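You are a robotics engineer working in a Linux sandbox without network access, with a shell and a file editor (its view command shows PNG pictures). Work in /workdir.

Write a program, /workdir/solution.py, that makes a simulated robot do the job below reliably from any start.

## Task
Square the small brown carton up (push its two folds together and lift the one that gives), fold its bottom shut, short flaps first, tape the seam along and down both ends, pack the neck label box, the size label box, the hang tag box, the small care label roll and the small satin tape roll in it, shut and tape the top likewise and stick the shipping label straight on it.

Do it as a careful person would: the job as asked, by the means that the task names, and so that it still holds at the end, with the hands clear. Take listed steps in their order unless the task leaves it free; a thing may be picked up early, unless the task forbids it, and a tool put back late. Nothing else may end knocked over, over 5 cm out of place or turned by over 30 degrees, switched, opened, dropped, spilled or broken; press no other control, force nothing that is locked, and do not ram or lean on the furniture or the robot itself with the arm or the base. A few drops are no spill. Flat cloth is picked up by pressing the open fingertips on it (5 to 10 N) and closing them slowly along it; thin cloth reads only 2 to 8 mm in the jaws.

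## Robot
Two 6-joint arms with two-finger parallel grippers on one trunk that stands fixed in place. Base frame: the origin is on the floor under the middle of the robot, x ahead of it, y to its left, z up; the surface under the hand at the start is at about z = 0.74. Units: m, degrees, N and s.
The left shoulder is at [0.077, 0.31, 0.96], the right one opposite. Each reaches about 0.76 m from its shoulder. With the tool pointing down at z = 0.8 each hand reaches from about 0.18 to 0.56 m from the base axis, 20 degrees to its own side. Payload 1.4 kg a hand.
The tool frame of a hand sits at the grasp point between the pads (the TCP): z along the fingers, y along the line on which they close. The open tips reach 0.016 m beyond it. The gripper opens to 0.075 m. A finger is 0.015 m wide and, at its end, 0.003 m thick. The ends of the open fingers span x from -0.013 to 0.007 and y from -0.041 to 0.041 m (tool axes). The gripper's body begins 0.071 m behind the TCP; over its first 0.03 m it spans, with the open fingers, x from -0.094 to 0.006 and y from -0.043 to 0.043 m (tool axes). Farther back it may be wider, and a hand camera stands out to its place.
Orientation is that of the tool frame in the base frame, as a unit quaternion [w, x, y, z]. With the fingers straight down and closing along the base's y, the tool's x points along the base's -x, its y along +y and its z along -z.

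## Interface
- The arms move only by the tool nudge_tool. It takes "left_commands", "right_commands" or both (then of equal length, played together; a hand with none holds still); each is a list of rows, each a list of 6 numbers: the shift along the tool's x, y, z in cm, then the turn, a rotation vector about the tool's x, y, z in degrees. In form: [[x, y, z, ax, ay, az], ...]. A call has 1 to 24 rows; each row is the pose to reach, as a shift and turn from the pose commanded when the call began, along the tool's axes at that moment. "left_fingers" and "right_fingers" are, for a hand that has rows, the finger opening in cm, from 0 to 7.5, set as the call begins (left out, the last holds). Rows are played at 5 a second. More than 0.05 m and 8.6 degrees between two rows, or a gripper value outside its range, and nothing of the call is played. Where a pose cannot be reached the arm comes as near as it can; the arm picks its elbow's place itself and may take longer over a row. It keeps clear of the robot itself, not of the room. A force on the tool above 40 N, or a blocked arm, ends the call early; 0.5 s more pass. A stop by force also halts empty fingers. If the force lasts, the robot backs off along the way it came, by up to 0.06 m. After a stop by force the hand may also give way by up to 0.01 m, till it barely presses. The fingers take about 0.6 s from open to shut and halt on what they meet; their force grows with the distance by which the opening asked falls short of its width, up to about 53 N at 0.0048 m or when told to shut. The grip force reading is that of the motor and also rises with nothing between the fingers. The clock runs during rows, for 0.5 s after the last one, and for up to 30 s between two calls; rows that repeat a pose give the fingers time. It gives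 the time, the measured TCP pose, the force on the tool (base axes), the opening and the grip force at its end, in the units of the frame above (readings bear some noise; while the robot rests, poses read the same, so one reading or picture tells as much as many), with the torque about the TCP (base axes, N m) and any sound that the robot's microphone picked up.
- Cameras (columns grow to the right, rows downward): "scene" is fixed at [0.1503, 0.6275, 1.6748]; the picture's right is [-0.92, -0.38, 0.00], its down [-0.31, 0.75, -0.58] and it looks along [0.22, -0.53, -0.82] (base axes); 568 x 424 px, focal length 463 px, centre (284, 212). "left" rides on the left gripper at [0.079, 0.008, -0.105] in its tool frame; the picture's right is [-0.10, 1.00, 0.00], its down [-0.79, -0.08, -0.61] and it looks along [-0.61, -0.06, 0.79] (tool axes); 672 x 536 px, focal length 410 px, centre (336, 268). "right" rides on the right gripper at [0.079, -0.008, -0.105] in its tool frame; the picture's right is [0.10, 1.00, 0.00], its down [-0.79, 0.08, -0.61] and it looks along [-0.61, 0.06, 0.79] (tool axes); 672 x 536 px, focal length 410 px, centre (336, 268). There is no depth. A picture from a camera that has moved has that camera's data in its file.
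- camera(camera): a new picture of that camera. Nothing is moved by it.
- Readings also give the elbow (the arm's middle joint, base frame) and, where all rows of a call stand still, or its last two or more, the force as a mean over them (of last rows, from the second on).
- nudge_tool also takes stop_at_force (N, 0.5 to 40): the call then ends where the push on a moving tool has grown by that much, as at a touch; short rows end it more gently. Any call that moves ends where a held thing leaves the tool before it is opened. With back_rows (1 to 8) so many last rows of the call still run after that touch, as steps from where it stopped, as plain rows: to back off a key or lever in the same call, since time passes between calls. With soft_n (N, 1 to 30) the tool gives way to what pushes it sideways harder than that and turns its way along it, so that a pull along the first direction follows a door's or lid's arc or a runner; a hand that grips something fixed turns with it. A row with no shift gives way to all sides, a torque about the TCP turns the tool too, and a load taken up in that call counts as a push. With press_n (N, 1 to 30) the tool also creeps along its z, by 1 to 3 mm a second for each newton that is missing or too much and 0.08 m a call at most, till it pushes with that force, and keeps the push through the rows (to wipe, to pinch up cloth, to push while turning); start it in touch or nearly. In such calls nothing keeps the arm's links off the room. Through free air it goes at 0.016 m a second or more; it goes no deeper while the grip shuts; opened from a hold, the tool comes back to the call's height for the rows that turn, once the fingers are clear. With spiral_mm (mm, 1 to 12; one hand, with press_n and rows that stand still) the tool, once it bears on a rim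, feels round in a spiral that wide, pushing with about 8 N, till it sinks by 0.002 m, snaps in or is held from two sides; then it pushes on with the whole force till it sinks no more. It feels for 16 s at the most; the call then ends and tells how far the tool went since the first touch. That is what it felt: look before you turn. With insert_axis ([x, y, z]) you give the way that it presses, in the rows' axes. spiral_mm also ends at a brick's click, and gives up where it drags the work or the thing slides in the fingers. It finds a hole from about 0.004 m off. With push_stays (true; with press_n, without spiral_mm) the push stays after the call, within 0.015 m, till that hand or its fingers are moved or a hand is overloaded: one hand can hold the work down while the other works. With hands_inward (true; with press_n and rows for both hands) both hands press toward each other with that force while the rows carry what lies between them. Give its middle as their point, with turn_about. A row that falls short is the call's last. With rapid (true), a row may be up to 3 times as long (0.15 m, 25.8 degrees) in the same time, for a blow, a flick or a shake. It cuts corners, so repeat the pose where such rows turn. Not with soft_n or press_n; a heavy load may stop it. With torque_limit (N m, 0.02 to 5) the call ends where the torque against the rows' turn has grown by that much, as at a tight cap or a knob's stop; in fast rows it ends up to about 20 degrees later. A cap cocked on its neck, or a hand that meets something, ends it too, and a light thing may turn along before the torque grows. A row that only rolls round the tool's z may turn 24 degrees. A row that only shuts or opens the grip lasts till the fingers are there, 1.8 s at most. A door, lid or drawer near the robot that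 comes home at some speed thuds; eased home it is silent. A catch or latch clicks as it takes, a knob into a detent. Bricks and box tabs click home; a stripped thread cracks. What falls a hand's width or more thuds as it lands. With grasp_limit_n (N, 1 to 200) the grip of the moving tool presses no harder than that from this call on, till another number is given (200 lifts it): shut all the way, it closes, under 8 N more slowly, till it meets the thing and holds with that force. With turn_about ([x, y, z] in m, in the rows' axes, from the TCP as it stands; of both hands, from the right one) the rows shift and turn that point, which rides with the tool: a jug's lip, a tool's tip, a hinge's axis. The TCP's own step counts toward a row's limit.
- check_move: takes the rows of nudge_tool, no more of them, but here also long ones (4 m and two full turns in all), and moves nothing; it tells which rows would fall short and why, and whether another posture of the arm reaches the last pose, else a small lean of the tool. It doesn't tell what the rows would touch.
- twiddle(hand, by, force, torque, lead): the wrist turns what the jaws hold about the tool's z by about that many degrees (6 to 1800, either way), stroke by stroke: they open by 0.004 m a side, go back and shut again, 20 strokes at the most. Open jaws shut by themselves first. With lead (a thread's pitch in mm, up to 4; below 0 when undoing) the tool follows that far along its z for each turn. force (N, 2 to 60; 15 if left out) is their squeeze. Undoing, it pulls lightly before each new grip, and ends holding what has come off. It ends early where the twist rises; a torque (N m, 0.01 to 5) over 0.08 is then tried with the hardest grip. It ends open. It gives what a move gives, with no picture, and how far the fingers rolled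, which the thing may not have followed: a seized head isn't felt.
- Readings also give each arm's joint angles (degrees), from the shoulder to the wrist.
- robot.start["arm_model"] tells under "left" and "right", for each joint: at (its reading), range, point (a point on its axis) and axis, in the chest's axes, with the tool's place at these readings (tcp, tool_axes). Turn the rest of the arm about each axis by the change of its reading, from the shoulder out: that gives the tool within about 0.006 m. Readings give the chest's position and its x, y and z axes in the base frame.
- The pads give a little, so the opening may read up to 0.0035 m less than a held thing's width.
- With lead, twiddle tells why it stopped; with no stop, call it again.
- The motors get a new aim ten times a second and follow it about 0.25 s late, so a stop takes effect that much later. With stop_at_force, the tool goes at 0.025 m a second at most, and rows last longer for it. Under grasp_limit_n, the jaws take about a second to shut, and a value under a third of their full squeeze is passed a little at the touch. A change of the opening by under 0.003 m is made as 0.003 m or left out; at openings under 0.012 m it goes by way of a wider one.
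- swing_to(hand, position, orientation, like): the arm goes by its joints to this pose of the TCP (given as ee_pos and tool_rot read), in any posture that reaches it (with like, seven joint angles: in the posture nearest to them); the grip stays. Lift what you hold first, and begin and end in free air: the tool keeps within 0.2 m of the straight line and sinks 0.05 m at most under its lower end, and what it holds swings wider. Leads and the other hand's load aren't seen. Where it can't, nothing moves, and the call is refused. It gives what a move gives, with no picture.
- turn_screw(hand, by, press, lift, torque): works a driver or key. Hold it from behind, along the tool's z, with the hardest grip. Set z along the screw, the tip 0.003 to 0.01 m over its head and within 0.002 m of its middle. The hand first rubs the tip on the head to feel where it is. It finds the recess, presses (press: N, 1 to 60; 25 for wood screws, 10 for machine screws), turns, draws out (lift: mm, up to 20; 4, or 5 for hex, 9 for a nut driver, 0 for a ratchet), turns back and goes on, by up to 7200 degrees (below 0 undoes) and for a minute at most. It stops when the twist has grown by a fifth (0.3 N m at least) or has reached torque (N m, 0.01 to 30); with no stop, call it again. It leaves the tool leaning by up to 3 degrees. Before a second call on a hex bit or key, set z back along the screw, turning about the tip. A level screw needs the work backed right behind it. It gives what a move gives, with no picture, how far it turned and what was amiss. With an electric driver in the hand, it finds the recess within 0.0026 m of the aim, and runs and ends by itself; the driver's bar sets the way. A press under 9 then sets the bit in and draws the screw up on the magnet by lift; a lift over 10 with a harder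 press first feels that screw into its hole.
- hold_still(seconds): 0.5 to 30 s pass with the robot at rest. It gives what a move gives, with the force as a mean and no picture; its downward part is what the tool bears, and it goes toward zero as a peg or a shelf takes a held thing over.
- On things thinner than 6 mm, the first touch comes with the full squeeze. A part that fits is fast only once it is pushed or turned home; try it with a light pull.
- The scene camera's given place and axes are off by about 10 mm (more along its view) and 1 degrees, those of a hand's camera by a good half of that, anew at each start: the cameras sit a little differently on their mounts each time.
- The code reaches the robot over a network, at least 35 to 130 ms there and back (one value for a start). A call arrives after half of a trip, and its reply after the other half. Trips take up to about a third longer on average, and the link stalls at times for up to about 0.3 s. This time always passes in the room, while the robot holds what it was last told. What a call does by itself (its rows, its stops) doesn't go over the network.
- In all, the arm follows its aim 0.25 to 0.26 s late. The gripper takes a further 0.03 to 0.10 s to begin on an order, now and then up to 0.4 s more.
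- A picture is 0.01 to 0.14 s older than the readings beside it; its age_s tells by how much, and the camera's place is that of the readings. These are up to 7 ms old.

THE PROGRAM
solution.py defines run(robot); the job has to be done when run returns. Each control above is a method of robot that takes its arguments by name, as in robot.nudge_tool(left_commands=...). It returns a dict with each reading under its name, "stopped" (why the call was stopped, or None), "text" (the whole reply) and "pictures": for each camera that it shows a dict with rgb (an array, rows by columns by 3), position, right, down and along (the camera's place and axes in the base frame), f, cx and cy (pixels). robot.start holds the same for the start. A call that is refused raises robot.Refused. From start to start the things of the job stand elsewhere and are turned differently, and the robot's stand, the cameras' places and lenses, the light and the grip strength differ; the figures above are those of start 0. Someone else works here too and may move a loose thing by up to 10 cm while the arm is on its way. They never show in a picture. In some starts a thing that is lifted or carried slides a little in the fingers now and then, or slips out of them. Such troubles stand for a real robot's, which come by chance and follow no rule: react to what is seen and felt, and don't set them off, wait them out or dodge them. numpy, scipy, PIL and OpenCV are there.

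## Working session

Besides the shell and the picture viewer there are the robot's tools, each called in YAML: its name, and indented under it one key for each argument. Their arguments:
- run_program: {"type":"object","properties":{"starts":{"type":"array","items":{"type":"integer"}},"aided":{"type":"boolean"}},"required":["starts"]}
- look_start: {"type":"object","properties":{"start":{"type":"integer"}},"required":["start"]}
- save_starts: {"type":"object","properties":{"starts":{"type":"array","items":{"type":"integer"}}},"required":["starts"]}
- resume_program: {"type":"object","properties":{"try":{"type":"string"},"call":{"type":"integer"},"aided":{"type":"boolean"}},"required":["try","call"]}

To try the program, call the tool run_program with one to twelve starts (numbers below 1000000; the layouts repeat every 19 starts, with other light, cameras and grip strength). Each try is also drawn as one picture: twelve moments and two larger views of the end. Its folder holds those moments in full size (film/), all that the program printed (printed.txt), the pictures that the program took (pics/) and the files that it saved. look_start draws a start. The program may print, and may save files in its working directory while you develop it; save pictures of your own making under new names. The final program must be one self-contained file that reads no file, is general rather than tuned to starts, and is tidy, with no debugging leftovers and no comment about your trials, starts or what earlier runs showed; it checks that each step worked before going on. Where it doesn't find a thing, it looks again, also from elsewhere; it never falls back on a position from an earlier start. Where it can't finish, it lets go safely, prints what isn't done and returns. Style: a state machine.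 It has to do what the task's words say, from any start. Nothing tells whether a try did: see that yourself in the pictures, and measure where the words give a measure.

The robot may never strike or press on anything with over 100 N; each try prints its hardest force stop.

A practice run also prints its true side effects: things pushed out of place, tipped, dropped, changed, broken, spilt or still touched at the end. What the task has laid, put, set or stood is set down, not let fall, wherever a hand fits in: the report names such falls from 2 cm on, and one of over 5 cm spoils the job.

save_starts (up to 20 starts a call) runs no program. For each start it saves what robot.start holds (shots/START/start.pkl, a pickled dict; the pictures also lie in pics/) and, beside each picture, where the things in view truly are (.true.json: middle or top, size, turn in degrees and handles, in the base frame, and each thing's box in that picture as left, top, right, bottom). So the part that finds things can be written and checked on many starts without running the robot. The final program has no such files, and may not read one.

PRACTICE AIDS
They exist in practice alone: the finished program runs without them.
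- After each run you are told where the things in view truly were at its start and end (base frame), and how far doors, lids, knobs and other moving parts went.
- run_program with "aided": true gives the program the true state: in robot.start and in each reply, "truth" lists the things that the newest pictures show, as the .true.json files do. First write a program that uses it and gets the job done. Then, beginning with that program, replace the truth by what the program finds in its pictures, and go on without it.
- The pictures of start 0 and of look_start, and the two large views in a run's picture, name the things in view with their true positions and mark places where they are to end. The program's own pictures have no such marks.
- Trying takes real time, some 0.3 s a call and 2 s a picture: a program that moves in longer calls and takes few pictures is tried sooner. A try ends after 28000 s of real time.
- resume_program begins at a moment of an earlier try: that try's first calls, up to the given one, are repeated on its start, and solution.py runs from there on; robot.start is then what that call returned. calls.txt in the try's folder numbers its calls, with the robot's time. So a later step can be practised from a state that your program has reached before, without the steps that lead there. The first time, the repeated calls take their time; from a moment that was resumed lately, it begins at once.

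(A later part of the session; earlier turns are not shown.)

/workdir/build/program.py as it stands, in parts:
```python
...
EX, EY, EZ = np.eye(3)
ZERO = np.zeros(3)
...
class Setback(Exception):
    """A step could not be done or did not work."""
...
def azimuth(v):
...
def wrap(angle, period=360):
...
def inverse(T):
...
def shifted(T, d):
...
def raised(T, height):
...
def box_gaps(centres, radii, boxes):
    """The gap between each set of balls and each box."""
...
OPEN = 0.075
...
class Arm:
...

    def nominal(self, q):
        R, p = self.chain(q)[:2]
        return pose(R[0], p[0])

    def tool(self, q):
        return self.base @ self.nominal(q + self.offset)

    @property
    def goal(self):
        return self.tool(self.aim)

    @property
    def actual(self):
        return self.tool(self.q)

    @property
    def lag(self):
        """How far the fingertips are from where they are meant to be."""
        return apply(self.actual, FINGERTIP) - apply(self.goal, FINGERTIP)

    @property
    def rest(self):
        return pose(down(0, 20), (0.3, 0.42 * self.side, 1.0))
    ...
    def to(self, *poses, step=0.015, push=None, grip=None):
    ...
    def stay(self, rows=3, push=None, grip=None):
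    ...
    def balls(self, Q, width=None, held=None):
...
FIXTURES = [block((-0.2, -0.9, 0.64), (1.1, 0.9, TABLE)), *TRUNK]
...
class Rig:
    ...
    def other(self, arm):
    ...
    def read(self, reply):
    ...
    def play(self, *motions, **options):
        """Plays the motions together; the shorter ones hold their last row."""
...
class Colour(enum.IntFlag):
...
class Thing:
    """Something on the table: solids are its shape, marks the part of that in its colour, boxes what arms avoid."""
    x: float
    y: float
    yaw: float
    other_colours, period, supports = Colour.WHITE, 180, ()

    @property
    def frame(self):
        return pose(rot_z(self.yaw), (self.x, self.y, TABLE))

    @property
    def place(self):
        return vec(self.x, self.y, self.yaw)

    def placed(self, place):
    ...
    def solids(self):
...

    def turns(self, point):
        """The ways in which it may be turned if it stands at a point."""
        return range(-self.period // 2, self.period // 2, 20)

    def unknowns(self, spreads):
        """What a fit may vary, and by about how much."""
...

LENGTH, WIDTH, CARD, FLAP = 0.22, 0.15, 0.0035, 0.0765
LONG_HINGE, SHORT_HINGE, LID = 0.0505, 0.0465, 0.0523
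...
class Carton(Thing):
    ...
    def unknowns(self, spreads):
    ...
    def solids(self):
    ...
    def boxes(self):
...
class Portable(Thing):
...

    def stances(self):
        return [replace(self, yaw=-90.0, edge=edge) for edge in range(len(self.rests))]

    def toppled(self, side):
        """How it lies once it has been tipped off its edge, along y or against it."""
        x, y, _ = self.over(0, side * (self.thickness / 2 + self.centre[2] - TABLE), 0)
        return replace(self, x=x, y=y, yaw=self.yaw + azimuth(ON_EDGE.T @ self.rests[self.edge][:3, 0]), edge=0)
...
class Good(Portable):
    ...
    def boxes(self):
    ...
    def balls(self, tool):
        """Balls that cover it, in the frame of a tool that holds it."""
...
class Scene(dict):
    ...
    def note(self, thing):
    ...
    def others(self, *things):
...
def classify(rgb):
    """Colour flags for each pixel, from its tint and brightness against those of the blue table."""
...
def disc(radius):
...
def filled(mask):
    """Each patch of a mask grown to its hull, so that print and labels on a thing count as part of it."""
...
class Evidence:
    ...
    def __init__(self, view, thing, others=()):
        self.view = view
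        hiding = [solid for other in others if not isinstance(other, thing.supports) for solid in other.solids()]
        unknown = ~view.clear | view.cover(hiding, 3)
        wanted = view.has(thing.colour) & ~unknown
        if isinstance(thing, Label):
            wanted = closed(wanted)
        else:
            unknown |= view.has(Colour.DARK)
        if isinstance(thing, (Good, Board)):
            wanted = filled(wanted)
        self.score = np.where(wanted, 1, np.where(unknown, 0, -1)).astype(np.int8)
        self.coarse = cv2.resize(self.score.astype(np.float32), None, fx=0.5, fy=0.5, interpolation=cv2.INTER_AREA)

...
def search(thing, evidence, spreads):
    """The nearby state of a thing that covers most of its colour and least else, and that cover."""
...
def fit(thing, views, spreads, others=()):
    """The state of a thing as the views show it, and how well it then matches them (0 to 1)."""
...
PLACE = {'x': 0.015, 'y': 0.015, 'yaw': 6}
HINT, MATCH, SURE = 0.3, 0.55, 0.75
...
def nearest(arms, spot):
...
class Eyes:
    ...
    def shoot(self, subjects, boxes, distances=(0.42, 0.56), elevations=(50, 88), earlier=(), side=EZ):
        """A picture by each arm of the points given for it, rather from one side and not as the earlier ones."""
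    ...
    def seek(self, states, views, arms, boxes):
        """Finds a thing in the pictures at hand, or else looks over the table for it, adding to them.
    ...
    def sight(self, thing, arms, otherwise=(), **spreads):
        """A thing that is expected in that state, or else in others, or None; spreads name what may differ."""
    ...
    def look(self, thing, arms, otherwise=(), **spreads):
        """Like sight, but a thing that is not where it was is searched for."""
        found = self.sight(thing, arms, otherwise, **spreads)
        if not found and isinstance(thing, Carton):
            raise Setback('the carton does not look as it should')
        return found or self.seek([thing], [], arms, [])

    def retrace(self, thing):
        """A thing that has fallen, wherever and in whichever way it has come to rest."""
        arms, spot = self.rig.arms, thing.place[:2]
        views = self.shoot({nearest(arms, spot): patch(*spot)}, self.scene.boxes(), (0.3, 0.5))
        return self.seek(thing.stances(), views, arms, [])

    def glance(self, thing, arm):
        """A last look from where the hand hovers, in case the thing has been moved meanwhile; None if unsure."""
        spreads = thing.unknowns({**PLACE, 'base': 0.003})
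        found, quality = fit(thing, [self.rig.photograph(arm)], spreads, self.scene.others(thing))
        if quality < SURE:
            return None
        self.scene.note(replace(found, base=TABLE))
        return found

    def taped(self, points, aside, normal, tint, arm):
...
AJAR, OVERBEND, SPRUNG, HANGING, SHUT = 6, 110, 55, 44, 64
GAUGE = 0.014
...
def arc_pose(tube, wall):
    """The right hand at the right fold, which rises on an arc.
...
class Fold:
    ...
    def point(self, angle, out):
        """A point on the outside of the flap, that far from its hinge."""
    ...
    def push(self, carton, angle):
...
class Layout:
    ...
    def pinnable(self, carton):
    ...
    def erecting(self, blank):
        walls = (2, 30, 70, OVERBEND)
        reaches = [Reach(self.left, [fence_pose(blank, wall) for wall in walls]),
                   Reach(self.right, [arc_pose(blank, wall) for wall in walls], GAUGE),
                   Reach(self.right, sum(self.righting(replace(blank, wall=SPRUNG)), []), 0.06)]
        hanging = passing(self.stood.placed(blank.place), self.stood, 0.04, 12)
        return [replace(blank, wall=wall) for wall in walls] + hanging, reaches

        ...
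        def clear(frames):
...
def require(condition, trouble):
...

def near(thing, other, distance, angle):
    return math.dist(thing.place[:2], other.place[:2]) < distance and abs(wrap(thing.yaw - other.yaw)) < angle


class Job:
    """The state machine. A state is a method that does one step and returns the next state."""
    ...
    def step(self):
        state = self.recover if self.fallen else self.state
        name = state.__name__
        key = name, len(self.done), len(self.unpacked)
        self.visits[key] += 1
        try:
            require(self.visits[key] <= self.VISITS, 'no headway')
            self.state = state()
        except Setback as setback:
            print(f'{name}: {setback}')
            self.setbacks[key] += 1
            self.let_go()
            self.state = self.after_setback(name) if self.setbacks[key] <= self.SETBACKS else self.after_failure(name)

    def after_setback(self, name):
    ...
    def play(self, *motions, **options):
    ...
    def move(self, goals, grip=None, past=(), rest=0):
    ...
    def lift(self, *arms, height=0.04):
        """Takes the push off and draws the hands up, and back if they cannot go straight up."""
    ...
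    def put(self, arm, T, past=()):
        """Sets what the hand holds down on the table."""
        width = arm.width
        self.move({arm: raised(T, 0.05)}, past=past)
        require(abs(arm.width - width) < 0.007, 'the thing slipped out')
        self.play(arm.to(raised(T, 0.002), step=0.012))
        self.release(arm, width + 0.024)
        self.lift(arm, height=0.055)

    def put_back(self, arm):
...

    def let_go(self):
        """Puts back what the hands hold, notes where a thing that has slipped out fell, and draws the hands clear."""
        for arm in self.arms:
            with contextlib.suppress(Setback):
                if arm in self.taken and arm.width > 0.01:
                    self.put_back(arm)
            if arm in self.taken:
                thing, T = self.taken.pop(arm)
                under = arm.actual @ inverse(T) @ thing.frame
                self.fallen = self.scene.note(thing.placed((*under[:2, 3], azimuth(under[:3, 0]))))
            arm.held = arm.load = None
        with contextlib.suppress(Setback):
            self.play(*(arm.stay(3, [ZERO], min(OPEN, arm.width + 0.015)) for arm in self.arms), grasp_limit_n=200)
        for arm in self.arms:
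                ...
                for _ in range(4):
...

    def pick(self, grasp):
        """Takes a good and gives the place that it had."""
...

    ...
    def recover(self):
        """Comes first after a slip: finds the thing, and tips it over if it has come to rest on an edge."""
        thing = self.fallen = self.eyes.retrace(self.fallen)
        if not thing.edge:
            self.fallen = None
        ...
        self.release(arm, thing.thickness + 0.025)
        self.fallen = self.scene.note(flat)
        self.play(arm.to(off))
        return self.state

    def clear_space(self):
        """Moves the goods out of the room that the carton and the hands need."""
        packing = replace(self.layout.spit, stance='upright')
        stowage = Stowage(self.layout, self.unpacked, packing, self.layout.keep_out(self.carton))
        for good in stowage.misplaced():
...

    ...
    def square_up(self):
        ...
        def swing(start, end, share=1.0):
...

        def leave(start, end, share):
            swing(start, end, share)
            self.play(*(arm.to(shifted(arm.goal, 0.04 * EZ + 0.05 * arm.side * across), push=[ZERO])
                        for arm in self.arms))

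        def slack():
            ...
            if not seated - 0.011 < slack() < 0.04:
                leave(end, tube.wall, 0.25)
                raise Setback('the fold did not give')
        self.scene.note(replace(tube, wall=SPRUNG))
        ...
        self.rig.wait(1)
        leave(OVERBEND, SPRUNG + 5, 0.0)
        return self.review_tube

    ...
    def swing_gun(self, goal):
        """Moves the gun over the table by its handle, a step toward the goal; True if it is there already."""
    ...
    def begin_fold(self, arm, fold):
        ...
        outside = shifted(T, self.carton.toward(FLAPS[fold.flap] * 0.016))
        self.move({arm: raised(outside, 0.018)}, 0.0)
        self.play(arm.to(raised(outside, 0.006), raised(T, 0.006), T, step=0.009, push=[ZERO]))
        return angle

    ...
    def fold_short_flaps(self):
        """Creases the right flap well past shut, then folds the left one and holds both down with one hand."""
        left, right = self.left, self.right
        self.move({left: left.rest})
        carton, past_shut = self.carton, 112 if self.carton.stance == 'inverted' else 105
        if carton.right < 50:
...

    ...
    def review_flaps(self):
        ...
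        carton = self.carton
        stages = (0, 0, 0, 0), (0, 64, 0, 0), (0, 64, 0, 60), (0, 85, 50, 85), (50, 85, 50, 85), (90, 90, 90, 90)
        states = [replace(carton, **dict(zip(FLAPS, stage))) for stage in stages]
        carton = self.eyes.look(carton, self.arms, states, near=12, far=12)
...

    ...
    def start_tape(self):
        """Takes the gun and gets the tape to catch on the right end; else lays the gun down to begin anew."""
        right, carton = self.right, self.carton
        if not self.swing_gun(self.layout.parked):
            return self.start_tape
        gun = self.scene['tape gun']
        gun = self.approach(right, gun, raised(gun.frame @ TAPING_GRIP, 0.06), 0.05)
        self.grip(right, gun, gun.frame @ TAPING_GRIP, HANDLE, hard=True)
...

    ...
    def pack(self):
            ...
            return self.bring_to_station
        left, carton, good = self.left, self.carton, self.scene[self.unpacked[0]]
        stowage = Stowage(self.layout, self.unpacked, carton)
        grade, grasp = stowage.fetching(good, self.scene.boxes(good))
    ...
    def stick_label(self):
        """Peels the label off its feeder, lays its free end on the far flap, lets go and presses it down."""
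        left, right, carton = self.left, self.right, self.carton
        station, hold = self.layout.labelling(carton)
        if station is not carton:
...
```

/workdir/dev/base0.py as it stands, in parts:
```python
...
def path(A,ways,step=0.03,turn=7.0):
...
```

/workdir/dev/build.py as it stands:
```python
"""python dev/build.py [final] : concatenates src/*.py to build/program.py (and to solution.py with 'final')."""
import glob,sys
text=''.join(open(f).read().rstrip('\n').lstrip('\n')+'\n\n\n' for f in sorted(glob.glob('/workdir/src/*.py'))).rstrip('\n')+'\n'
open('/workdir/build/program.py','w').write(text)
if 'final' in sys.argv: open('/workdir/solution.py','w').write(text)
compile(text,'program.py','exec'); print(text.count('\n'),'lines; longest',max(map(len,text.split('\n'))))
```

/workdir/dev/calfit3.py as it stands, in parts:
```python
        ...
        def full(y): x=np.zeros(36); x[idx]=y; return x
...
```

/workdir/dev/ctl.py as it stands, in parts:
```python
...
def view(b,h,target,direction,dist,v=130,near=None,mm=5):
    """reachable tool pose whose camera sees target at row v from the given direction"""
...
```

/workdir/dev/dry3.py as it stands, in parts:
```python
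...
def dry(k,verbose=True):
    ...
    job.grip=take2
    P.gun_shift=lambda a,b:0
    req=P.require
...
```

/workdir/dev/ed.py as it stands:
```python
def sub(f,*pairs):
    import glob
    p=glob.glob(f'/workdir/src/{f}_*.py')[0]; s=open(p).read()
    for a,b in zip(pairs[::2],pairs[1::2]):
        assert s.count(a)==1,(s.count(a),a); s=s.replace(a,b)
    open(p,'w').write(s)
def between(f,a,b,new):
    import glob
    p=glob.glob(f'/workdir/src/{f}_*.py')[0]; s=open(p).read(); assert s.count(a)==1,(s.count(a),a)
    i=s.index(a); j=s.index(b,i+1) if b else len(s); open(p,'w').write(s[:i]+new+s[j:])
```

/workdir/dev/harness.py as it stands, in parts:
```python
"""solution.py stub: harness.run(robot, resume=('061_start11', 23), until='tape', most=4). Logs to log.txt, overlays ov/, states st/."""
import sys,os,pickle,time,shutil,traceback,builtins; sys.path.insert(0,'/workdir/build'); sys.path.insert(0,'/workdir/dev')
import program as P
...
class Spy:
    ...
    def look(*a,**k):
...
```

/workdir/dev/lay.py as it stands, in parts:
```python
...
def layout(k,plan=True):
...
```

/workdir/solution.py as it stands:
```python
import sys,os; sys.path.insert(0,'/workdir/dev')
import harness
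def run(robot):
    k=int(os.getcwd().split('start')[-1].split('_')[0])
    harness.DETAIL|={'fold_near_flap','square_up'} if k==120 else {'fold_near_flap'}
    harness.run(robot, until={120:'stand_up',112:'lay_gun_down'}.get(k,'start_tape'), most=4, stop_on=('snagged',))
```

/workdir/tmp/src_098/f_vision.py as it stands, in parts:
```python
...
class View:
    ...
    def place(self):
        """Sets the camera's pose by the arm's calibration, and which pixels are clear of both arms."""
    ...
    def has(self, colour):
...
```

```bash
cd /workdir && cat > tmp/e.py <<'EOF'
import sys; sys.path.insert(0,'/workdir/dev')
from ed import *
sub('j','''[arc_pose(blank, wall) for wall in walls], GAUGE),''','''[arc_pose(blank, wall) for wall in walls], GAUGE, gap=0.025),''')
sub('k','''        def leave(start, end, share):
            swing(start, end, share)
            self.play(*(arm.to(shifted(arm.goal, 0.04 * EZ + 0.05 * arm.side * across), push=[ZERO])
                        for arm in self.arms))
''','''        def leave(out, up):
            self.play(*(arm.to(shifted(arm.goal, out * arm.side * across + up * EZ), push=[ZERO]) for arm in self.arms))
''','''                leave(end, tube.wall, 0.25)
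''','''                swing(end, tube.wall, 0.25)
                leave(0.008, 0.06)
''','''        leave(OVERBEND, SPRUNG + 5, 0.0)
''','''        swing(OVERBEND, SPRUNG + 5, 0.0)
        leave(0.05, 0.04)
''','''        self.move({arm: raised(outside, 0.018)}, 0.0)
        self.play(arm.to(raised(outside, 0.006), raised(T, 0.006), T, step=0.009, push=[ZERO]))
''','''        way = (raised(outside, 0.006), raised(T, 0.006), T) if fold.short else (outside, T)
        self.move({arm: raised(outside, 0.018)}, 0.0)
        self.play(arm.to(*way, step=0.009, push=[ZERO]))
''','''        left, right = self.left, self.right
        carton = self.eyes.look(self.carton, [left], far=4)
''','''        left, right, carton = self.left, self.right, self.carton
''','''        stages = (0, 0, 0, 0), (0, 64, 0, 0), (0, 64, 0, 60), (0, 85, 50, 85), (50, 85, 50, 85), (90, 90, 90, 90)
''','''        stages = ((0, 0, 0, 0), (0, 64, 0, 0), (0, 0, 0, 60), (0, 64, 0, 60), (0, 85, 50, 85), (50, 85, 50, 85),
                  (90, 90, 90, 90))
''','''        right, carton = self.right, self.carton
        if not self.swing_gun(self.layout.parked):
            return self.start_tape
''','''        right, carton = self.right, self.carton
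        require(self.layout.pinnable(carton) > 0.15, 'the hands would meet while taping the carton where it stands')
        if not self.swing_gun(self.layout.parked):
            return self.start_tape
''')
between('k','    def let_go(self):','    def pick(self, grasp):','''    def back_off(self, arm):
        with contextlib.suppress(Setback):
            for _ in range(4):
                self.lift(arm)
                if box_gaps(*arm.balls(arm.aim), self.scene.boxes() or FIXTURES).min() > 0.005:
                    break

    def give_up(self, arm):
        """Puts back what a hand holds, or else notes where that has fallen or will."""
        for attempt in range(3):
            if arm.width < 0.01:
                break
            if attempt:
                self.back_off(self.rig.other(arm))
                self.back_off(arm)
            with contextlib.suppress(Setback):
                self.put_back(arm)
            if arm not in self.taken:
                return
        thing, T = self.taken.pop(arm)
        under = arm.actual @ inverse(T) @ thing.frame
        self.scene.note(thing.placed((*under[:2, 3], azimuth(under[:3, 0]))))
        self.fallen = thing.name

    def let_go(self):
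        """Empties the hands and draws them clear."""
        for arm in self.arms:
            if arm in self.taken:
                self.give_up(arm)
            arm.held = arm.load = None
        with contextlib.suppress(Setback):
            self.play(*(arm.stay(3, [ZERO], min(OPEN, arm.width + 0.015)) for arm in self.arms), grasp_limit_n=200)
        for arm in self.arms:
            self.back_off(arm)

''')
sub('k','''            self.let_go()
            self.state''','''            self.let_go()
            self.fallen = self.fallen or next((thing.name for thing in self.scene.values() if thing.edge), None)
            self.state''',
'''        thing = self.fallen = self.eyes.retrace(self.fallen)
''','''        thing = self.eyes.retrace(self.scene[self.fallen])
''','''        self.fallen = self.scene.note(flat)
''','''        self.scene.note(flat)
''','''        self.play(arm.to(raised(T, 0.002), step=0.012))
        self.release''','''        self.play(arm.to(raised(T, 0.002), step=0.012))
        require(arm.lag[2] < 0.012, 'something is in the way')
        self.release''','''        packing = replace(self.layout.spit, stance='upright')
''','''        self.eyes.take_stock(self.unpacked)
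        packing = replace(self.layout.spit, stance='upright')
''','''        left, carton, good = self.left, self.carton, self.scene[self.unpacked[0]]
''','''        self.eyes.take_stock(self.unpacked)
        left, carton, good = self.left, self.carton, self.scene[self.unpacked[0]]
''')
sub('e','''    other_colours, period, supports = Colour.WHITE, 180, ()
''','''    other_colours, period, supports, edge = Colour.WHITE, 180, (), 0
''','''    def turns(self, point):
        """The ways in which it may be turned if it stands at a point."""
''','''    def stances(self):
        return [self]

    def turns(self, point):
        """The ways in which it may be turned if it stands at a point."""
''','''    @property
    def thickness(self):
        return self.size[2]
''','''    @property
    def thickness(self):
        return self.size[2]

    @property
    def other_colours(self):
        return Colour.WHITE | Colour.CARD if self.round else Colour.WHITE
''')
sub('g','''        if isinstance(thing, (Good, Board)):
''','''        if isinstance(thing, PrintedRoll):
            wanted &= ~filled(view.has(Colour.PINK))
        if isinstance(thing, (Good, Board)):
''')
sub('h','''        found = self.sight(thing, arms, otherwise, **spreads)
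        if not found and isinstance(thing, Carton):
            raise Setback('the carton does not look as it should')
        return found or self.seek([thing], [], arms, [])
''','''        found = self.sight(thing, arms, otherwise, **spreads)
        if not found and isinstance(thing, Carton):
            raise Setback('the carton does not look as it should')
        found = found or self.retrace(thing)
        if found.edge:
            raise Setback(f'the {thing.name} has fallen over')
        return found

    def take_stock(self, names):
        """Sees whether things are where they were left, as someone else works here too, and looks for the others."""
        things, subjects = [self.scene[name] for name in names], collections.defaultdict(list)
        for thing in things:
            subjects[nearest(self.rig.arms, thing.place[:2])] += thing.solids()
        views = self.shoot({arm: np.vstack(solids)[::3] for arm, solids in subjects.items()}, self.scene.boxes(),
                           (0.3, 0.56))
        for thing in things:
            found, quality = fit(thing, views, thing.unknowns(PLACE), self.scene.others(thing)) if views else (thing, 0)
            if quality < MATCH or not near(found, thing, 0.015, 12):
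                self.look(thing, [nearest(self.rig.arms, thing.place[:2])])
''','''        """A thing that has fallen, wherever and in whichever way it has come to rest."""''','''        """A thing that has fallen or been moved, wherever and in whichever way it has come to rest."""''',
'''        if quality < SURE:
            return None
''','''        if quality < SURE or not near(found, thing, 0.025, 15):
            return None
''')
sub('k','''def near(thing, other, distance, angle):
    return math.dist(thing.place[:2], other.place[:2]) < distance and abs(wrap(thing.yaw - other.yaw)) < angle


''','')
sub('e','''LENGTH, WIDTH, CARD, FLAP =''','''def near(thing, other, distance, angle):
    return math.dist(thing.place[:2], other.place[:2]) < distance and abs(wrap(thing.yaw - other.yaw)) < angle


LENGTH, WIDTH, CARD, FLAP =''')
EOF
python tmp/e.py && python dev/build.py && grep -n "fallen" src/*.py dev/*.py | head -30; sed -n 1,200p dev/harness.py | grep -n "look\|glance\|seek\|wrap" | head -20; grep -n "def classify" -A48 src/f_vision.py
```

```text
3029 lines; longest 120
src/h_eyes.py:221:            raise Setback(f'the {thing.name} has fallen over')
src/h_eyes.py:237:        """A thing that has fallen or been moved, wherever and in whichever way it has come to rest."""
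src/j_layout.py:197:            raise Setback(f'the {thing.name} has fallen out of reach')
src/k_job.py:21:        self.gun_home = self.fallen = None
src/k_job.py:30:        state = self.recover if self.fallen else self.state
src/k_job.py:41:            self.fallen = self.fallen or next((thing.name for thing in self.scene.values() if thing.edge), None)
src/k_job.py:53:        self.fallen = None
src/k_job.py:138:        """Puts back what a hand holds, or else notes where that has fallen or will."""
src/k_job.py:152:        self.fallen = thing.name
src/k_job.py:193:        thing = self.eyes.retrace(self.scene[self.fallen])
src/k_job.py:195:            self.fallen = None
dev/harness.py:47:        job.fallen=getattr(job,'fallen',None)
dev/harness.py:130:            name=job.state.__name__; fallen=job.fallen; state,job.state,job.rig.robot=job.state,None,None
dev/harness.py:132:            spy.log(f'STATE {n} {name}'+' (recover)'*bool(fallen))
dev/harness.py:133:            if (name==until and not fallen) or sum(job.setbacks.values())-base>=most or count==0 or any(w in t for w in stop_on for t in said): break
dev/tip.py:17:    job.fallen=job.scene.note(good.placed((*g.good.over(out,0,0)[:2],g.good.yaw))); truth(job,name); return True
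dev/tip.py:30:                    t=job.eyes.retrace(job.fallen); L,W,H=t.size; fake=replace(t,size=(L,H,W),yaw=t.yaw+90)
dev/tip.py:33:                    job.fallen=job.scene.note(replace(flat,size=t.size))
35:            mine=min(thing.panels()[0][[0,2]],key=lambda p:math.dist(p,c)); out=f'err {mm(c-mine)} {wrap(yaw+90-thing.yaw,180):.0f} tilt {T["tilt"]}'
39:        return f'err {mm(c[:2]-thing.place[:2])} z{1000*c[2]:.0f} {wrap(yaw-thing.yaw+90*isinstance(thing,Label),thing.period):.0f} tilt {T.get("tilt")}'
112:    look0=Eyes.look
113:    def look(*a,**k):
114:        r=look0(*a,**k)
117:    Eyes.look=look
145:        if not k or k==['back','wall']: out.append(('F' if not k else 'B')+mm(apply(I,vec(*v['centre'])))+(f'y{wrap(v["yaw"]+azimuth(I[:3,0])+90,180):.0f}' if not k else ''))
10:def classify(rgb):
11-    """Colour flags for each pixel, from its tint and brightness against those of the blue table."""
12-    red, green, blue = np.log(cv2.GaussianBlur(rgb, (0, 0), 1.0).astype(np.float32) + 8).transpose(2, 0, 1)
13-    warm, leafy, light = red - blue + 0.3, green - (red + blue) / 2, (red + green + blue) / 3 - 4.9
14-    table = (np.abs(warm + 0.09) < 0.21) & (np.abs(leafy) < 0.1) & (light > -0.5)
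15-    pale = warm + light / 4
16-    if table.mean() > 0.04:
17-        pale -= np.median(pale[table])
18-        warm, leafy, light = (a - np.clip(np.median(a[table]), -most, most)
19-                              for a, most in ((warm, 0.05), (leafy, 0.03), (light, 0.3)))
20-    grey, yellow = np.abs(leafy) < 0.08, (warm > 0.7) & (leafy > 0.3 * warm - 0.13)
21-    masks = {Colour.FLOOR: (leafy > 0.11) & (warm > leafy - 0.3) & (warm < 0.45),
22-             Colour.TABLE: grey & (warm > -0.28) & (warm < 0.19) & (light > -0.62),
23-             Colour.CARD: (warm > 0.44) & (warm < 0.92) & (leafy > -0.08) & (leafy < 0.16),
24-             Colour.TAPE: (warm >= 0.92) & (leafy > -0.2) & ~yellow,
25-             Colour.RED: (warm > 0.8) & (leafy <= -0.2),
26-             Colour.PINK: (warm > 0.15) & (warm <= 0.8) & (leafy < -0.14),
27-             Colour.GREEN: (leafy > 0.3) & (warm < leafy - 0.3),
28-             Colour.YELLOW: yellow & (leafy > 0.16),
29-             Colour.BLUE: (warm < -0.36) & (leafy < -0.04),
30-             Colour.WHITE: grey & (pale > 0.17) & (warm <= 0.44) & (light > -0.2),
31-             Colour.DARK: grey & (warm > -0.2) & (warm <= 0.44) & (light <= -0.62)}
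32-    masks[Colour.GREEN] = joined(masks[Colour.GREEN], masks[Colour.FLOOR])
33-    masks[Colour.FLOOR] &= ~masks[Colour.GREEN]
34-    return sum(mask * np.uint16(colour) for colour, mask in masks.items())
35-
36-
37-def joined(sure, doubtful):
38-    """A mask with the doubtful pixels, such as those of a sheen, that form one patch with a good deal of it."""
39-    labels = cv2.connectedComponents((sure | doubtful).astype(np.uint8))[1]
40-    counts = np.bincount(labels.ravel())
41-    return sure | (np.bincount(labels.ravel(), sure.ravel()) > 0.25 * counts)[labels]
42-
43-
44-def disc(radius):
45-    return cv2.getStructuringElement(cv2.MORPH_ELLIPSE, (2 * radius + 1,) * 2)
46-
47-
48-def camera_pose(picture):
49-    return pose(axes(vec(*picture['along']), vec(*picture['right'])), picture['position'])
50-
51-
52-def project(camera, focal, points):
53-    """Pixels of points; the camera may be a stack of poses."""
54-    local = (points - camera[..., None, :3, 3]) @ camera[..., :3, :3]
55-    return local[..., :2] / np.maximum(local[..., 2:], 0.02) * focal + (COLUMNS / 2, ROWS / 2)
56-
57-
58-def silhouette(outlines, scale=1.0):
```

```bash
cd /workdir && cat > tmp/e.py <<'EOF'
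import sys; sys.path.insert(0,'/workdir/dev')
from ed import *
sub('h','''        arms, spot = self.rig.arms, thing.place[:2]
''','''        arms, spot = [arm for arm in self.rig.arms if not arm.push.any()], thing.place[:2]
''')
EOF
python tmp/e.py; grep -h "put:" runs/09[2-9]_start*/log.txt | cut -c1-150 | head -8; python - <<'EOF'
import re,glob,collections
z=collections.defaultdict(list)
for f in glob.glob('/workdir/runs/09[2-9]_start*/log.txt'):
    L=open(f).read().split('\n')
    for i,l in enumerate(L):
        if re.search(r'put:',l) and 'release' in L[i+1]:
            m=re.search(r'([LR]) ?(?:lag)?\((-?\d+),(-?\d+),(-?\d+)\)',l)
            if m: z['gun' if 'put_back' in l or 'back/put' in l else 'good'].append(int(m[4]))
for k,v in z.items(): print(k,sorted(v))
EOF
```

```text
 68   108   clear_space/relocate/put:[2365] L lag(-4,4,-7) F[1, 0, 2] w49.3 | 
 81   126   clear_space/relocate/put:[2365] L lag(-5,3,-3) F[1, 1, 3] w44.2 | 
 99   153   clear_space/relocate/put:[2365] R lag(-4,-0,-1) F[0, 0, 3] w51.4 | 
112   172   clear_space/relocate/put:[2365] R lag(-1,-1,1) F[-4, -1, 4] w55.0 | 
262   512   run_tape/put_back/put:[2643] R lag(1,3,-0) F[0, -1, -1] w21.8 | err (-7,-3,-1) -0 tilt 90 W87 l90
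321   603   pack/relocate/put:[2726] L lag(-5,2,-8) F[0, 0, 3] w50.0 | err (-3,-5,-0) -0 tilt 90 f1 W87 l-1
386   717   pack/relocate/put:[2726] R lag(-11,-5,-9) F[2, 0, 3] w51.4 | err (-1,-5,-0) 1 tilt 90 r1 b0 f1
415   779   pack/relocate/put:[2726] R lag(-10,-3,-4) F[2, -2, 2] w55.0 | err (-4,-4,-0) 0 tilt 90 r1 b0
good [-9, -9, -8, -8, -7, -7, -7, -7, -7, -7, -7, -7, -6, -6, -5, -5, -5, -5, -5, -5, -5, -5, -4, -4, -4, -4, -4, -4, -4, -4, -4, -4, -4, -4, -4, -4, -4, -4, -4, -4, -4, -3, -3, -3, -3, -3, -3, -3, -3, -3, -3, -3, -3, -3, -3, -3, -3, -3, -3, -3, -2, -2, -2, -2, -2, -2, -2, -2, -2, -2, -2, -2, -2, -2, -2, -2, -1, -1, -1, -1, -1, -1, -1, -1, -1, -1, 0, 0, 0, 0, 0, 0, 0, 1, 1, 1, 1, 1, 2, 3, 4, 4, 8, 11, 12]
gun [-9, -1, -1, -1, 0, 0, 0, 0, 0, 0, 0, 0, 0, 1, 1, 1, 2, 2, 3, 4, 4, 4, 4, 5, 5, 10, 16]
```

```bash
cd /workdir && python dev/build.py && cat > tmp/pk.py <<'EOF'
import sys; sys.path.insert(0,'/workdir/dev')
from st import *
import random
random.seed(1)
A,B=[],[]
files=[f for r in ('093','098') for d in sorted(glob.glob(f'/workdir/runs/{r}_start*')) for f in sorted(glob.glob(d+'/pics/*.png')) if 'scene' not in f]
random.shuffle(files)
for f in files[:420]:
    rgb=cv2.imread(f)[...,::-1].copy(); fl=classify(rgb)
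    card=cv2.morphologyEx(((fl&int(Colour.CARD))>0).astype(np.uint8),cv2.MORPH_OPEN,disc(1)); pink=filled((fl&int(Colour.PINK))>0)
    n,lab,st,c=cv2.connectedComponentsWithStats(card)
    for k in range(1,n):
        x,y,w,h,a=st[k]
        if 22<w<130 and 18<h<130 and a>120 and .5<w/h<2.2 and x>3 and y>3 and x+w<668 and y+h<500:
            share=pink[lab==k].mean(); r=int(max(w,h)*.9); cx,cy=x+w//2,y+h//2
            crop=cv2.resize(cv2.getRectSubPix(rgb,(2*r,2*r),(float(cx),float(cy))),(56,56),interpolation=cv2.INTER_AREA)
            (A if share>.1 else B).append((share,crop))
print(len(A),len(B),sorted(round(s,2) for s,_ in A)[:25])
A.sort(key=lambda t:t[0])
def sheet(L,n):
    L=[c for _,c in L[:n]]; L+=[np.zeros((56,56,3),np.uint8)]*(-len(L)%20); return np.vstack([np.hstack(L[i:i+20]) for i in range(0,len(L),20)])
cv2.imwrite('/workdir/tmp/m.png',np.vstack([sheet(A,100),np.full((12,1120,3),255,np.uint8),sheet(B,160)])[...,::-1])
EOF
python tmp/pk.py
```

```text
3029 lines; longest 120
59 930 [np.float64(0.68), np.float64(0.76), np.float64(0.77), np.float64(0.83), np.float64(0.88), np.float64(0.93), np.float64(0.94), np.float64(0.96), np.float64(0.98), np.float64(0.98), np.float64(0.99), np.float64(0.99), np.float64(1.0), np.float64(1.0), np.float64(1.0), np.float64(1.0), np.float64(1.0), np.float64(1.0), np.float64(1.0), np.float64(1.0), np.float64(1.0), np.float64(1.0), np.float64(1.0), np.float64(1.0), np.float64(1.0)]
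```

View /workdir/tmp/m.png

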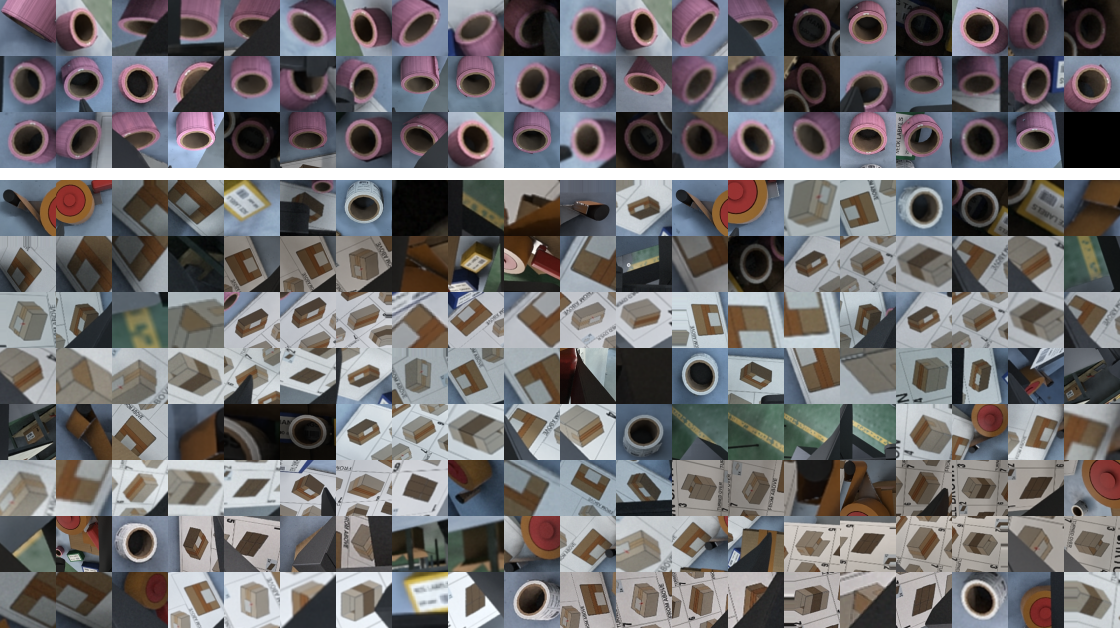

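```bash
cd /workdir && for f in runs/09[2-9]_start*/log.txt; do grep -B3 -A4 -E "put:.*lag\(-?[0-9]+,-?[0-9]+,(8|1[0-9])\)" $f | cut -c1-170 | sed "s|^|${f:5:12} |"; done | head -50
```

```text
092_start1/l 565  1099   run_tape/travel:[2642] L lag(3,2,1) | err (-4,0,-0) 1 tilt 90 W87 l90 f90 b90
092_start1/l 566  1113   TEXT heard: snap
092_start1/l 568  1123   run_tape/put_back/put/travel:[2643] R lag(-4,-3,2) | err (-4,0,-0) 1 tilt 90 W87 l90
092_start1/l 569  1125   run_tape/put_back/put:[2643] R lag(9,-10,10) F[0, 0, 2] w21.8 | err (-4,0,-0) 1 tilt 90 W87 l90
092_start1/l 570  1126   run_tape/put_back/put/release:[2643] R lag(8,-10,5) F[0, 0, 4] w21.8 | err (-4,0,-0) 1 tilt 90 W87 l90
092_start1/l 571  1127   run_tape/put_back/put/release:[2643] R lag(3,-1,-1) F[1, 0, 3] w45.8 | err (-4,0,-0) 1 tilt 90 W87 l90
092_start1/l 572  1129   run_tape/put_back/put/lift:[2643] R lag(2,-5,0) F[0, 0, -4] w45.8 | err (-4,0,-0) 1 tilt 90 W87 l90
092_start1/l 572  1129 STATE 56 check_tape
092_start19/  65   105   clear_space/relocate/pick/grip:[2365] L lag(-3,2,-8) F[-7, 8, 4] w53.6 | 
092_start19/  66   107   clear_space/relocate/pick/take_up:[2365] L lag(-1,4,-10) F[-2, 2, -4] w49.5 | 
092_start19/  67   110   clear_space/relocate/put/travel:[2365] L lag(-7,3,-8) | 
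092_start19/  68   112   clear_space/relocate/put:[2365] L lag(4,-1,8) F[1, 1, 4] w49.0 | 
092_start19/  69   112   clear_space/relocate/put/release:[2365] L lag(4,-1,7) F[0, 0, 4] w49.3 | 
092_start19/  70   114   TEXT left hand out of reach, approached as far as the arm can: row 1 (row 1: the arm can't take that pose from this posture; short by 0.0 m and 3.0 degrees)
092_start19/  72   116   clear_space/relocate/put/release:[2365] L lag(0,0,0) F[2, 0, -1] w73.3 | 
092_start19/  72   116 PRINT clear_space: a move was stopped (out of reach)
094_start38/  62   109   clear_space/relocate/pick/grip:[2402] L lag(-5,1,-5) F[1, 1, 4] w44.2 | 
094_start38/  63   111   clear_space/relocate/pick/take_up:[2402] L lag(-1,2,-5) F[-1, 0, -5] w43.9 | 
094_start38/  64   112   clear_space/relocate/put/travel:[2402] L lag(0,2,-4) | 
094_start38/  65   113   clear_space/relocate/put:[2402] L lag(-7,0,11) F[0, 0, 9] w43.9 | 
094_start38/  66   114   clear_space/relocate/put/release:[2402] L lag(-7,0,11) F[-1, -1, 9] w43.9 | 
094_start38/  67   116   clear_space/relocate/put/release:[2402] L lag(-6,1,13) F[-1, 0, 0] w68.0 | 
094_start38/  68   118   clear_space/relocate/put/lift:[2402] L lag(2,2,-2) F[-1, 0, -4] w68.0 | 
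094_start38/  69   118     fit q0.91 size label box (518,282) -1.6 | err (1,-3) z755 -0 tilt 0 [ov11]
094_start46/  84   139   clear_space/relocate/pick/grip:[2402] R lag(-5,3,-8) F[-8, -2, 4] w54.8 | 
094_start46/  85   141   clear_space/relocate/pick/take_up:[2402] R lag(2,5,5) F[12, 2, -3] w51.4 | 
094_start46/  86   142   clear_space/relocate/put/travel:[2402] R lag(-8,-2,-16) | 
094_start46/  87   144   clear_space/relocate/put:[2402] R lag(6,6,12) F[0, -1, 6] w51.4 | 
094_start46/  88   144   clear_space/relocate/put/release:[2402] R lag(6,6,12) F[0, -1, 5] w51.2 | 
094_start46/  89   146   clear_space/relocate/put/release:[2402] R lag(1,4,-2) F[0, 0, 3] w75.0 | 
094_start46/  90   147   clear_space/relocate/put/lift:[2402] R lag(1,5,-2) F[-2, 0, -4] w75.0 | 
094_start46/  91   147     fit q0.86 hang tag box (710,-72) 30.0 | err (-4,-4) z758 -1 tilt 0 [ov13]
095_start44/  80   121   clear_space/relocate/put/travel:[2507] L lag(0,0,0) | err (0,0,0) 0 tilt 0 l0 W2 f0 b0
095_start44/  80   121 PRINT clear_space: a move was stopped (out of reach)
095_start44/  81   125   let_go/put_back/put/travel:[] L lag(4,1,-1) | err (0,0,0) 0 tilt 0 l0 W2 f0
095_start44/  82   126   let_go/put_back/put:[] L lag(-9,2,16) F[-4, 2, 14] w69.2 | err (0,0,0) 0 tilt 0 l0 W2 f0 b0
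095_start44/  83   127   let_go/put_back/put/release:[] L lag(-9,2,15) F[-4, 1, 14] w69.2 | err (0,0,0) 0 tilt 0 l0 W2 f0 b0
095_start44/  84   128   let_go/put_back/put/release:[] L lag(-9,2,15) F[-4, 1, 14] w74.5 | err (0,0,0) 0 tilt 0 l0 W2 f0 b0
095_start44/  85   129   let_go/put_back/put/lift:[] L lag(5,-1,0) F[0, -1, -4] w75.0 | err (0,0,0) 0 tilt 0 l0 W2 f0
095_start44/  86   130   let_go:[] L lag(1,-0,0) F[0, -2, -4] w75.0 R lag(0,0,0) F[0, 0, -1] w75.0 | err (0,0,0) 0 tilt 0 l0 W2 f0
```

```bash
cd /workdir && python - <<'EOF'
import sys; sys.path.insert(0,'/workdir/dev')
from ed import *
sub('k',"require(arm.lag[2] < 0.012, 'something is in the way')","require(arm.lag[2] < 0.018, 'something is in the way')")
EOF
sed -i 's/^    P.gun_shift=lambda a,b:0/    P.gun_shift=lambda a,b:0; P.fit=lambda thing,*a:(thing,1.0)/' dev/dry3.py; python dev/build.py; (timeout 500 python dev/dry3.py 0 6 -q > tmp/o1.txt 2>&1 &  timeout 500 python dev/dry3.py 18 8 -q > tmp/o2.txt 2>&1; wait); cat tmp/o1.txt tmp/o2.txt; grep -n -i "snap\|rip\|leant\|thud" runs/098_start115/calls.txt | cut -c1-200 | head -30; head -3 runs/098_start115/calls.txt | cut -c1-300; ls runs/098_start115/film | head -20; cat dev/tape2.py
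```

```text
3029 lines; longest 120
0 blank [ 0.42  0.01 -3.  ] bottom [ 0.41  0.   43.  ] spit [0.39 0.01 0.  ] top [ 0.43 -0.02 43.  ] gun [  0.551  -0.57  -13.878] -> [ 0.5   -0.55  46.396]
0 time 855 calls 367 pics 97 done 6
6 blank [  0.42   0.17 -11.  ] bottom [ 0.41  0.   43.  ] spit [0.35 0.01 0.  ] top [ 0.43  0.   43.  ] gun [ 0.331 -0.423 -7.496] -> [ 0.325 -0.475 42.56 ]
6 time 832 calls 360 pics 89 done 6
18 blank [ 0.42  0.17 -3.  ] bottom [ 0.41  0.   43.  ] spit [0.35 0.01 0.  ] top [ 0.43 -0.02 43.  ] gun [ 0.428 -0.455 10.842] -> [ 0.375 -0.475 46.945]
18 time 845 calls 364 pics 88 done 6
8 blank [ 0.46  0.03 -3.  ] bottom [ 0.43 -0.02 43.  ] spit [0.45 0.01 0.  ] top [ 0.45 -0.02 43.  ] gun [ 0.58  -0.51   5.932] -> [ 0.525 -0.5   52.727]
8 time 869 calls 379 pics 103 done 6
1 0.8 s swing_to
2 1.6 s swing_to
3 6.5 s nudge_tool
00_0s.png
01_50s.png
02_90s.png
03_152s.png
04_250s.png
05_397s.png
06_553s.png
07_777s.png
08_970s.png
09_1200s.png
10_1401s.png
11_1705s.png
import sys,glob,re
for run in sys.argv[1:]:
  for d in sorted(glob.glob(f'/workdir/runs/{run}_*')):
    try: L=open(d+'/log.txt').read().split('\n')
    except: continue
    out=None
    for l in L:
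        if 'STATE' in l:
            if out: print(d.split('/')[-1].replace('start',''),' '.join(out))
            out=[] if 'run_tape' in l else None
        elif out is not None:
            m=re.search(r'run_tape/roll.* R lag\((.*?)\)',l)
            if m: out.append('('+m.group(1)+')')
            if 'snap' in l: out.append('SNAP')
            if 'leant' in l: out.append('LEANT')
            if 'PRINT' in l: out.append(l.split(':')[-1])
```

```bash
cd /workdir && python dev/tape2.py 092 094 099 | cut -c1-190; for s in 115 117; do python - <<EOF
import re
L=open('runs/098_start$s/calls.txt').read().split('\n')
print($s,len(L))
EOF
done
```

```text
092_1 (-1,2,-0) (-4,5,-4) (3,-3,-6) (3,-2,1) (2,-2,2) (1,-1,4) SNAP
092_1 (0,2,1) (-4,4,-0) (4,-4,-3) (-1,-3,0) (-1,-2,-2) (0,-0,5) SNAP
092_19 (-2,3,-3) (-4,5,-6) (3,-4,-5) (5,-5,-4) (5,-5,-2) (-0,-0,2) SNAP
092_19 (-1,3,0) (-5,7,-3) (2,-3,-4) (3,-5,-3) SNAP (3,-5,-3) (-1,-1,3) SNAP  the tape broke on the way
092_19 (-1,4,-3) (-6,7,-5) (1,-3,-5) (5,-7,-3) SNAP (4,-7,-7) (-1,-0,2) SNAP  the held thing left the tool; the commanded pose is now the measured one)
092_25 (-1,3,1) (-6,7,-8) (1,-3,-8) (6,-6,-6) (6,-7,-2) (-1,-1,3) SNAP
092_25 (-2,4,0) (-6,6,-5) (1,-2,-5) (2,-3,-3) (1,-3,-3) (-1,1,5) SNAP
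092_26 (-1,3,-2) (-5,7,-7) (3,-4,-8) (2,-2,1) (4,-3,-0) (-0,-0,3) SNAP
092_26 (-1,3,-3) (-6,7,-7) (2,-3,-8) (1,-3,-2) (1,-3,-4) (-0,1,5) SNAP
092_31 (-1,3,1) (-3,6,-5) (0,-4,-6) (3,-6,-1) (3,-4,-4) (-1,-0,3) SNAP
092_31 (-3,5,-1) (-4,5,-4) (2,-2,-4) (3,-6,-4) (3,-6,-7) (-0,-1,4) SNAP
092_33 (-2,3,-0) (-5,5,-5) (4,-3,-7) (2,-1,5) (2,-2,-2) (2,-1,1) SNAP
092_33 (-1,4,-3) (-4,5,-4) (2,-3,-6) (1,-3,1) (1,-3,-4) (-0,0,3) SNAP
092_34 (2,3,-3) (-3,5,-5) (1,-3,-8) (1,-0,6) (-0,-1,4) (-1,-2,1) SNAP
092_34 (-2,3,-2) (-4,8,-0) (1,-4,-5) (-2,0,7) (-2,1,-1) (-2,1,4) SNAP
092_35 (-1,1,-2) (-5,6,-8) (2,-4,-11) (3,-4,2) (4,-5,-2) (-0,0,2) SNAP
092_35 (-1,7,-3) (-5,7,-6) (2,-2,-7) (3,-4,-2) (2,-3,-6) (1,-0,4) SNAP
092_36 (-2,2,-1) (-5,6,-4) (2,-2,-10) (1,-1,6) (1,-1,0) (0,-1,3) SNAP
092_36 (-2,4,-4) (-5,7,-6) (2,-3,-7) (1,-3,-1) (1,-2,-3) (-0,0,2) SNAP
092_37 (-0,2,-1) (-4,5,-6) (2,-3,-10) (2,-1,7) (4,-3,-2) (1,0,4) SNAP
092_37 (-1,4,-3) (-4,6,-6) (1,-4,-9) (1,-3,-1) (-0,-3,-3) (-1,1,6) SNAP
094_39 (-0,2,-3) (-3,5,-6) (3,-4,-8) (0,-2,-3) (0,-2,-2) (1,-1,-1) (0,-1,1)
094_41 (-1,4,-1) (-6,7,-5) (2,-3,-8) (1,-3,-0) (2,-2,-2) (3,-3,1) (0,-0,4)
094_45 (1,4,-1) (-3,7,1) (2,-2,-7) SNAP (1,2,3) (4,-1,1) (3,-1,1) (-1,1,3)  the tape broke on the way SNAP
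094_47 (-1,3,-0) (-3,5,-1) (4,-4,-9) (2,-0,11) (2,1,30)  the tape gun has snagged SNAP
094_47 (-0,4,-1) (-4,6,-4) (2,-2,-8) (1,-2,8) (3,-2,-5) (3,-2,-2) (2,-1,2)
094_50 (-0,3,0) (-5,6,-3) LEANT (39,-38,31)  the tape gun has snagged LEANT SNAP
099_112 (-1,2,-2) (-5,6,-8) LEANT (37,-39,25)  the tape gun has snagged LEANT SNAP
115 896
117 702
```

View /workdir/runs/098_start115/film.png

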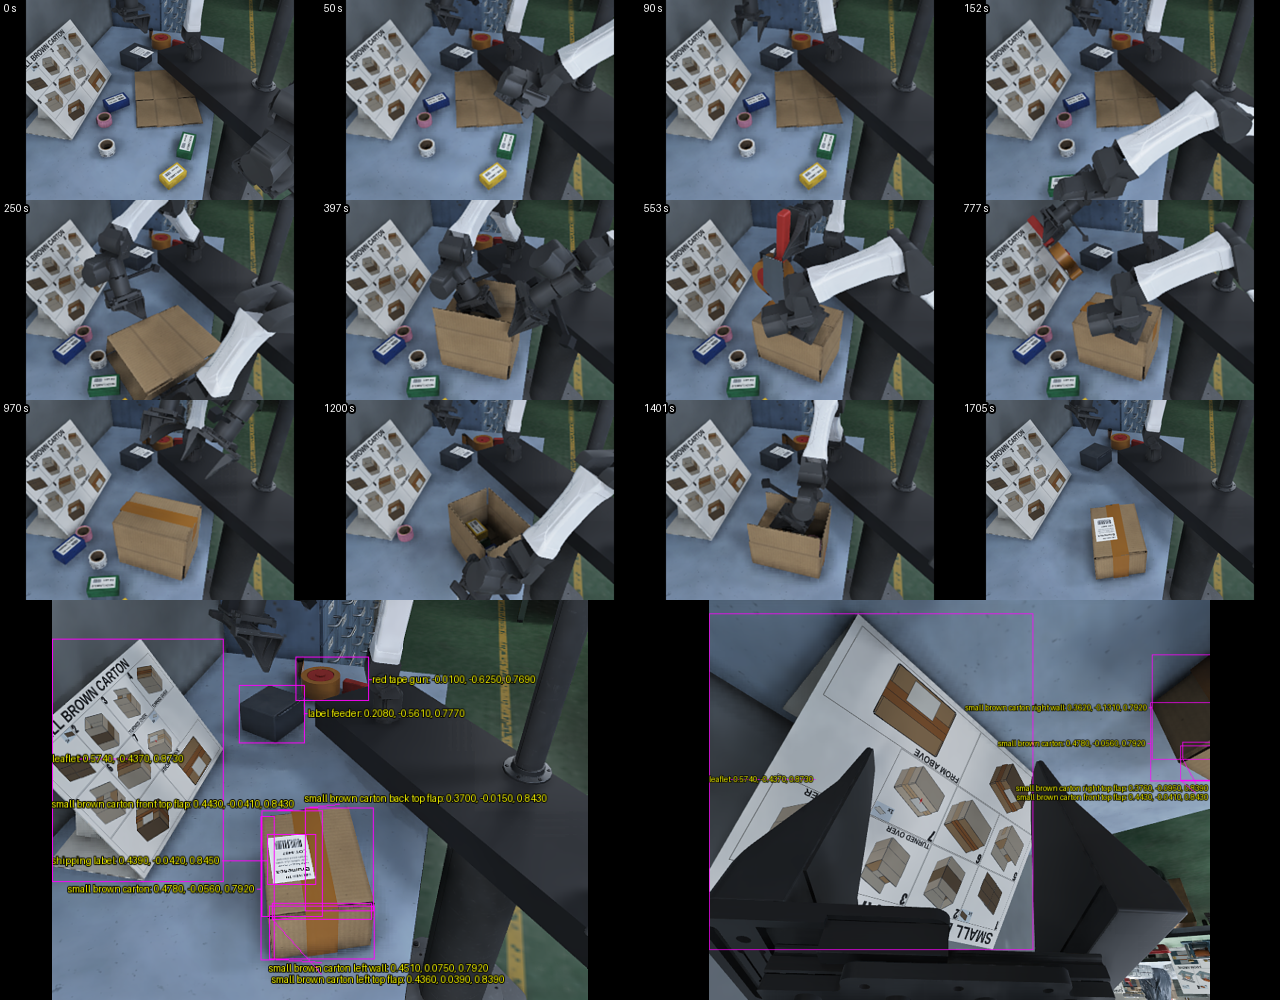

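```bash
cd /workdir && python dev/build.py final && python -m pyflakes solution.py 2>&1 | head; head -30 solution.py; cp solution.py tmp/solution_100.py; rm -rf tmp/src_100; cp -r src tmp/src_100
```

```text
3029 lines; longest 120
python3.13: No module named pyflakes
"""Erects, tapes, packs and labels a small carton with two light arms.

The program is a state machine (class Job). Every state looks at the work with a hand camera, acts, and
checks the outcome before it names the next state. Lengths are metres, angles degrees, forces newtons.
All places are in a world frame in which the table top is level at TABLE; both arms are calibrated
into that frame at the start, against the flat carton.
"""
import collections
import contextlib
import enum
import functools
import itertools
import math
from dataclasses import dataclass, replace

import cv2
import numpy as np
from scipy.optimize import least_squares, minimize
from scipy.spatial import KDTree
from scipy.spatial.transform import Rotation

TABLE = 0.74
EX, EY, EZ = np.eye(3)
ZERO = np.zeros(3)
rad, deg = np.radians, np.degrees


class Setback(Exception):
    """A step could not be done or did not work."""
```

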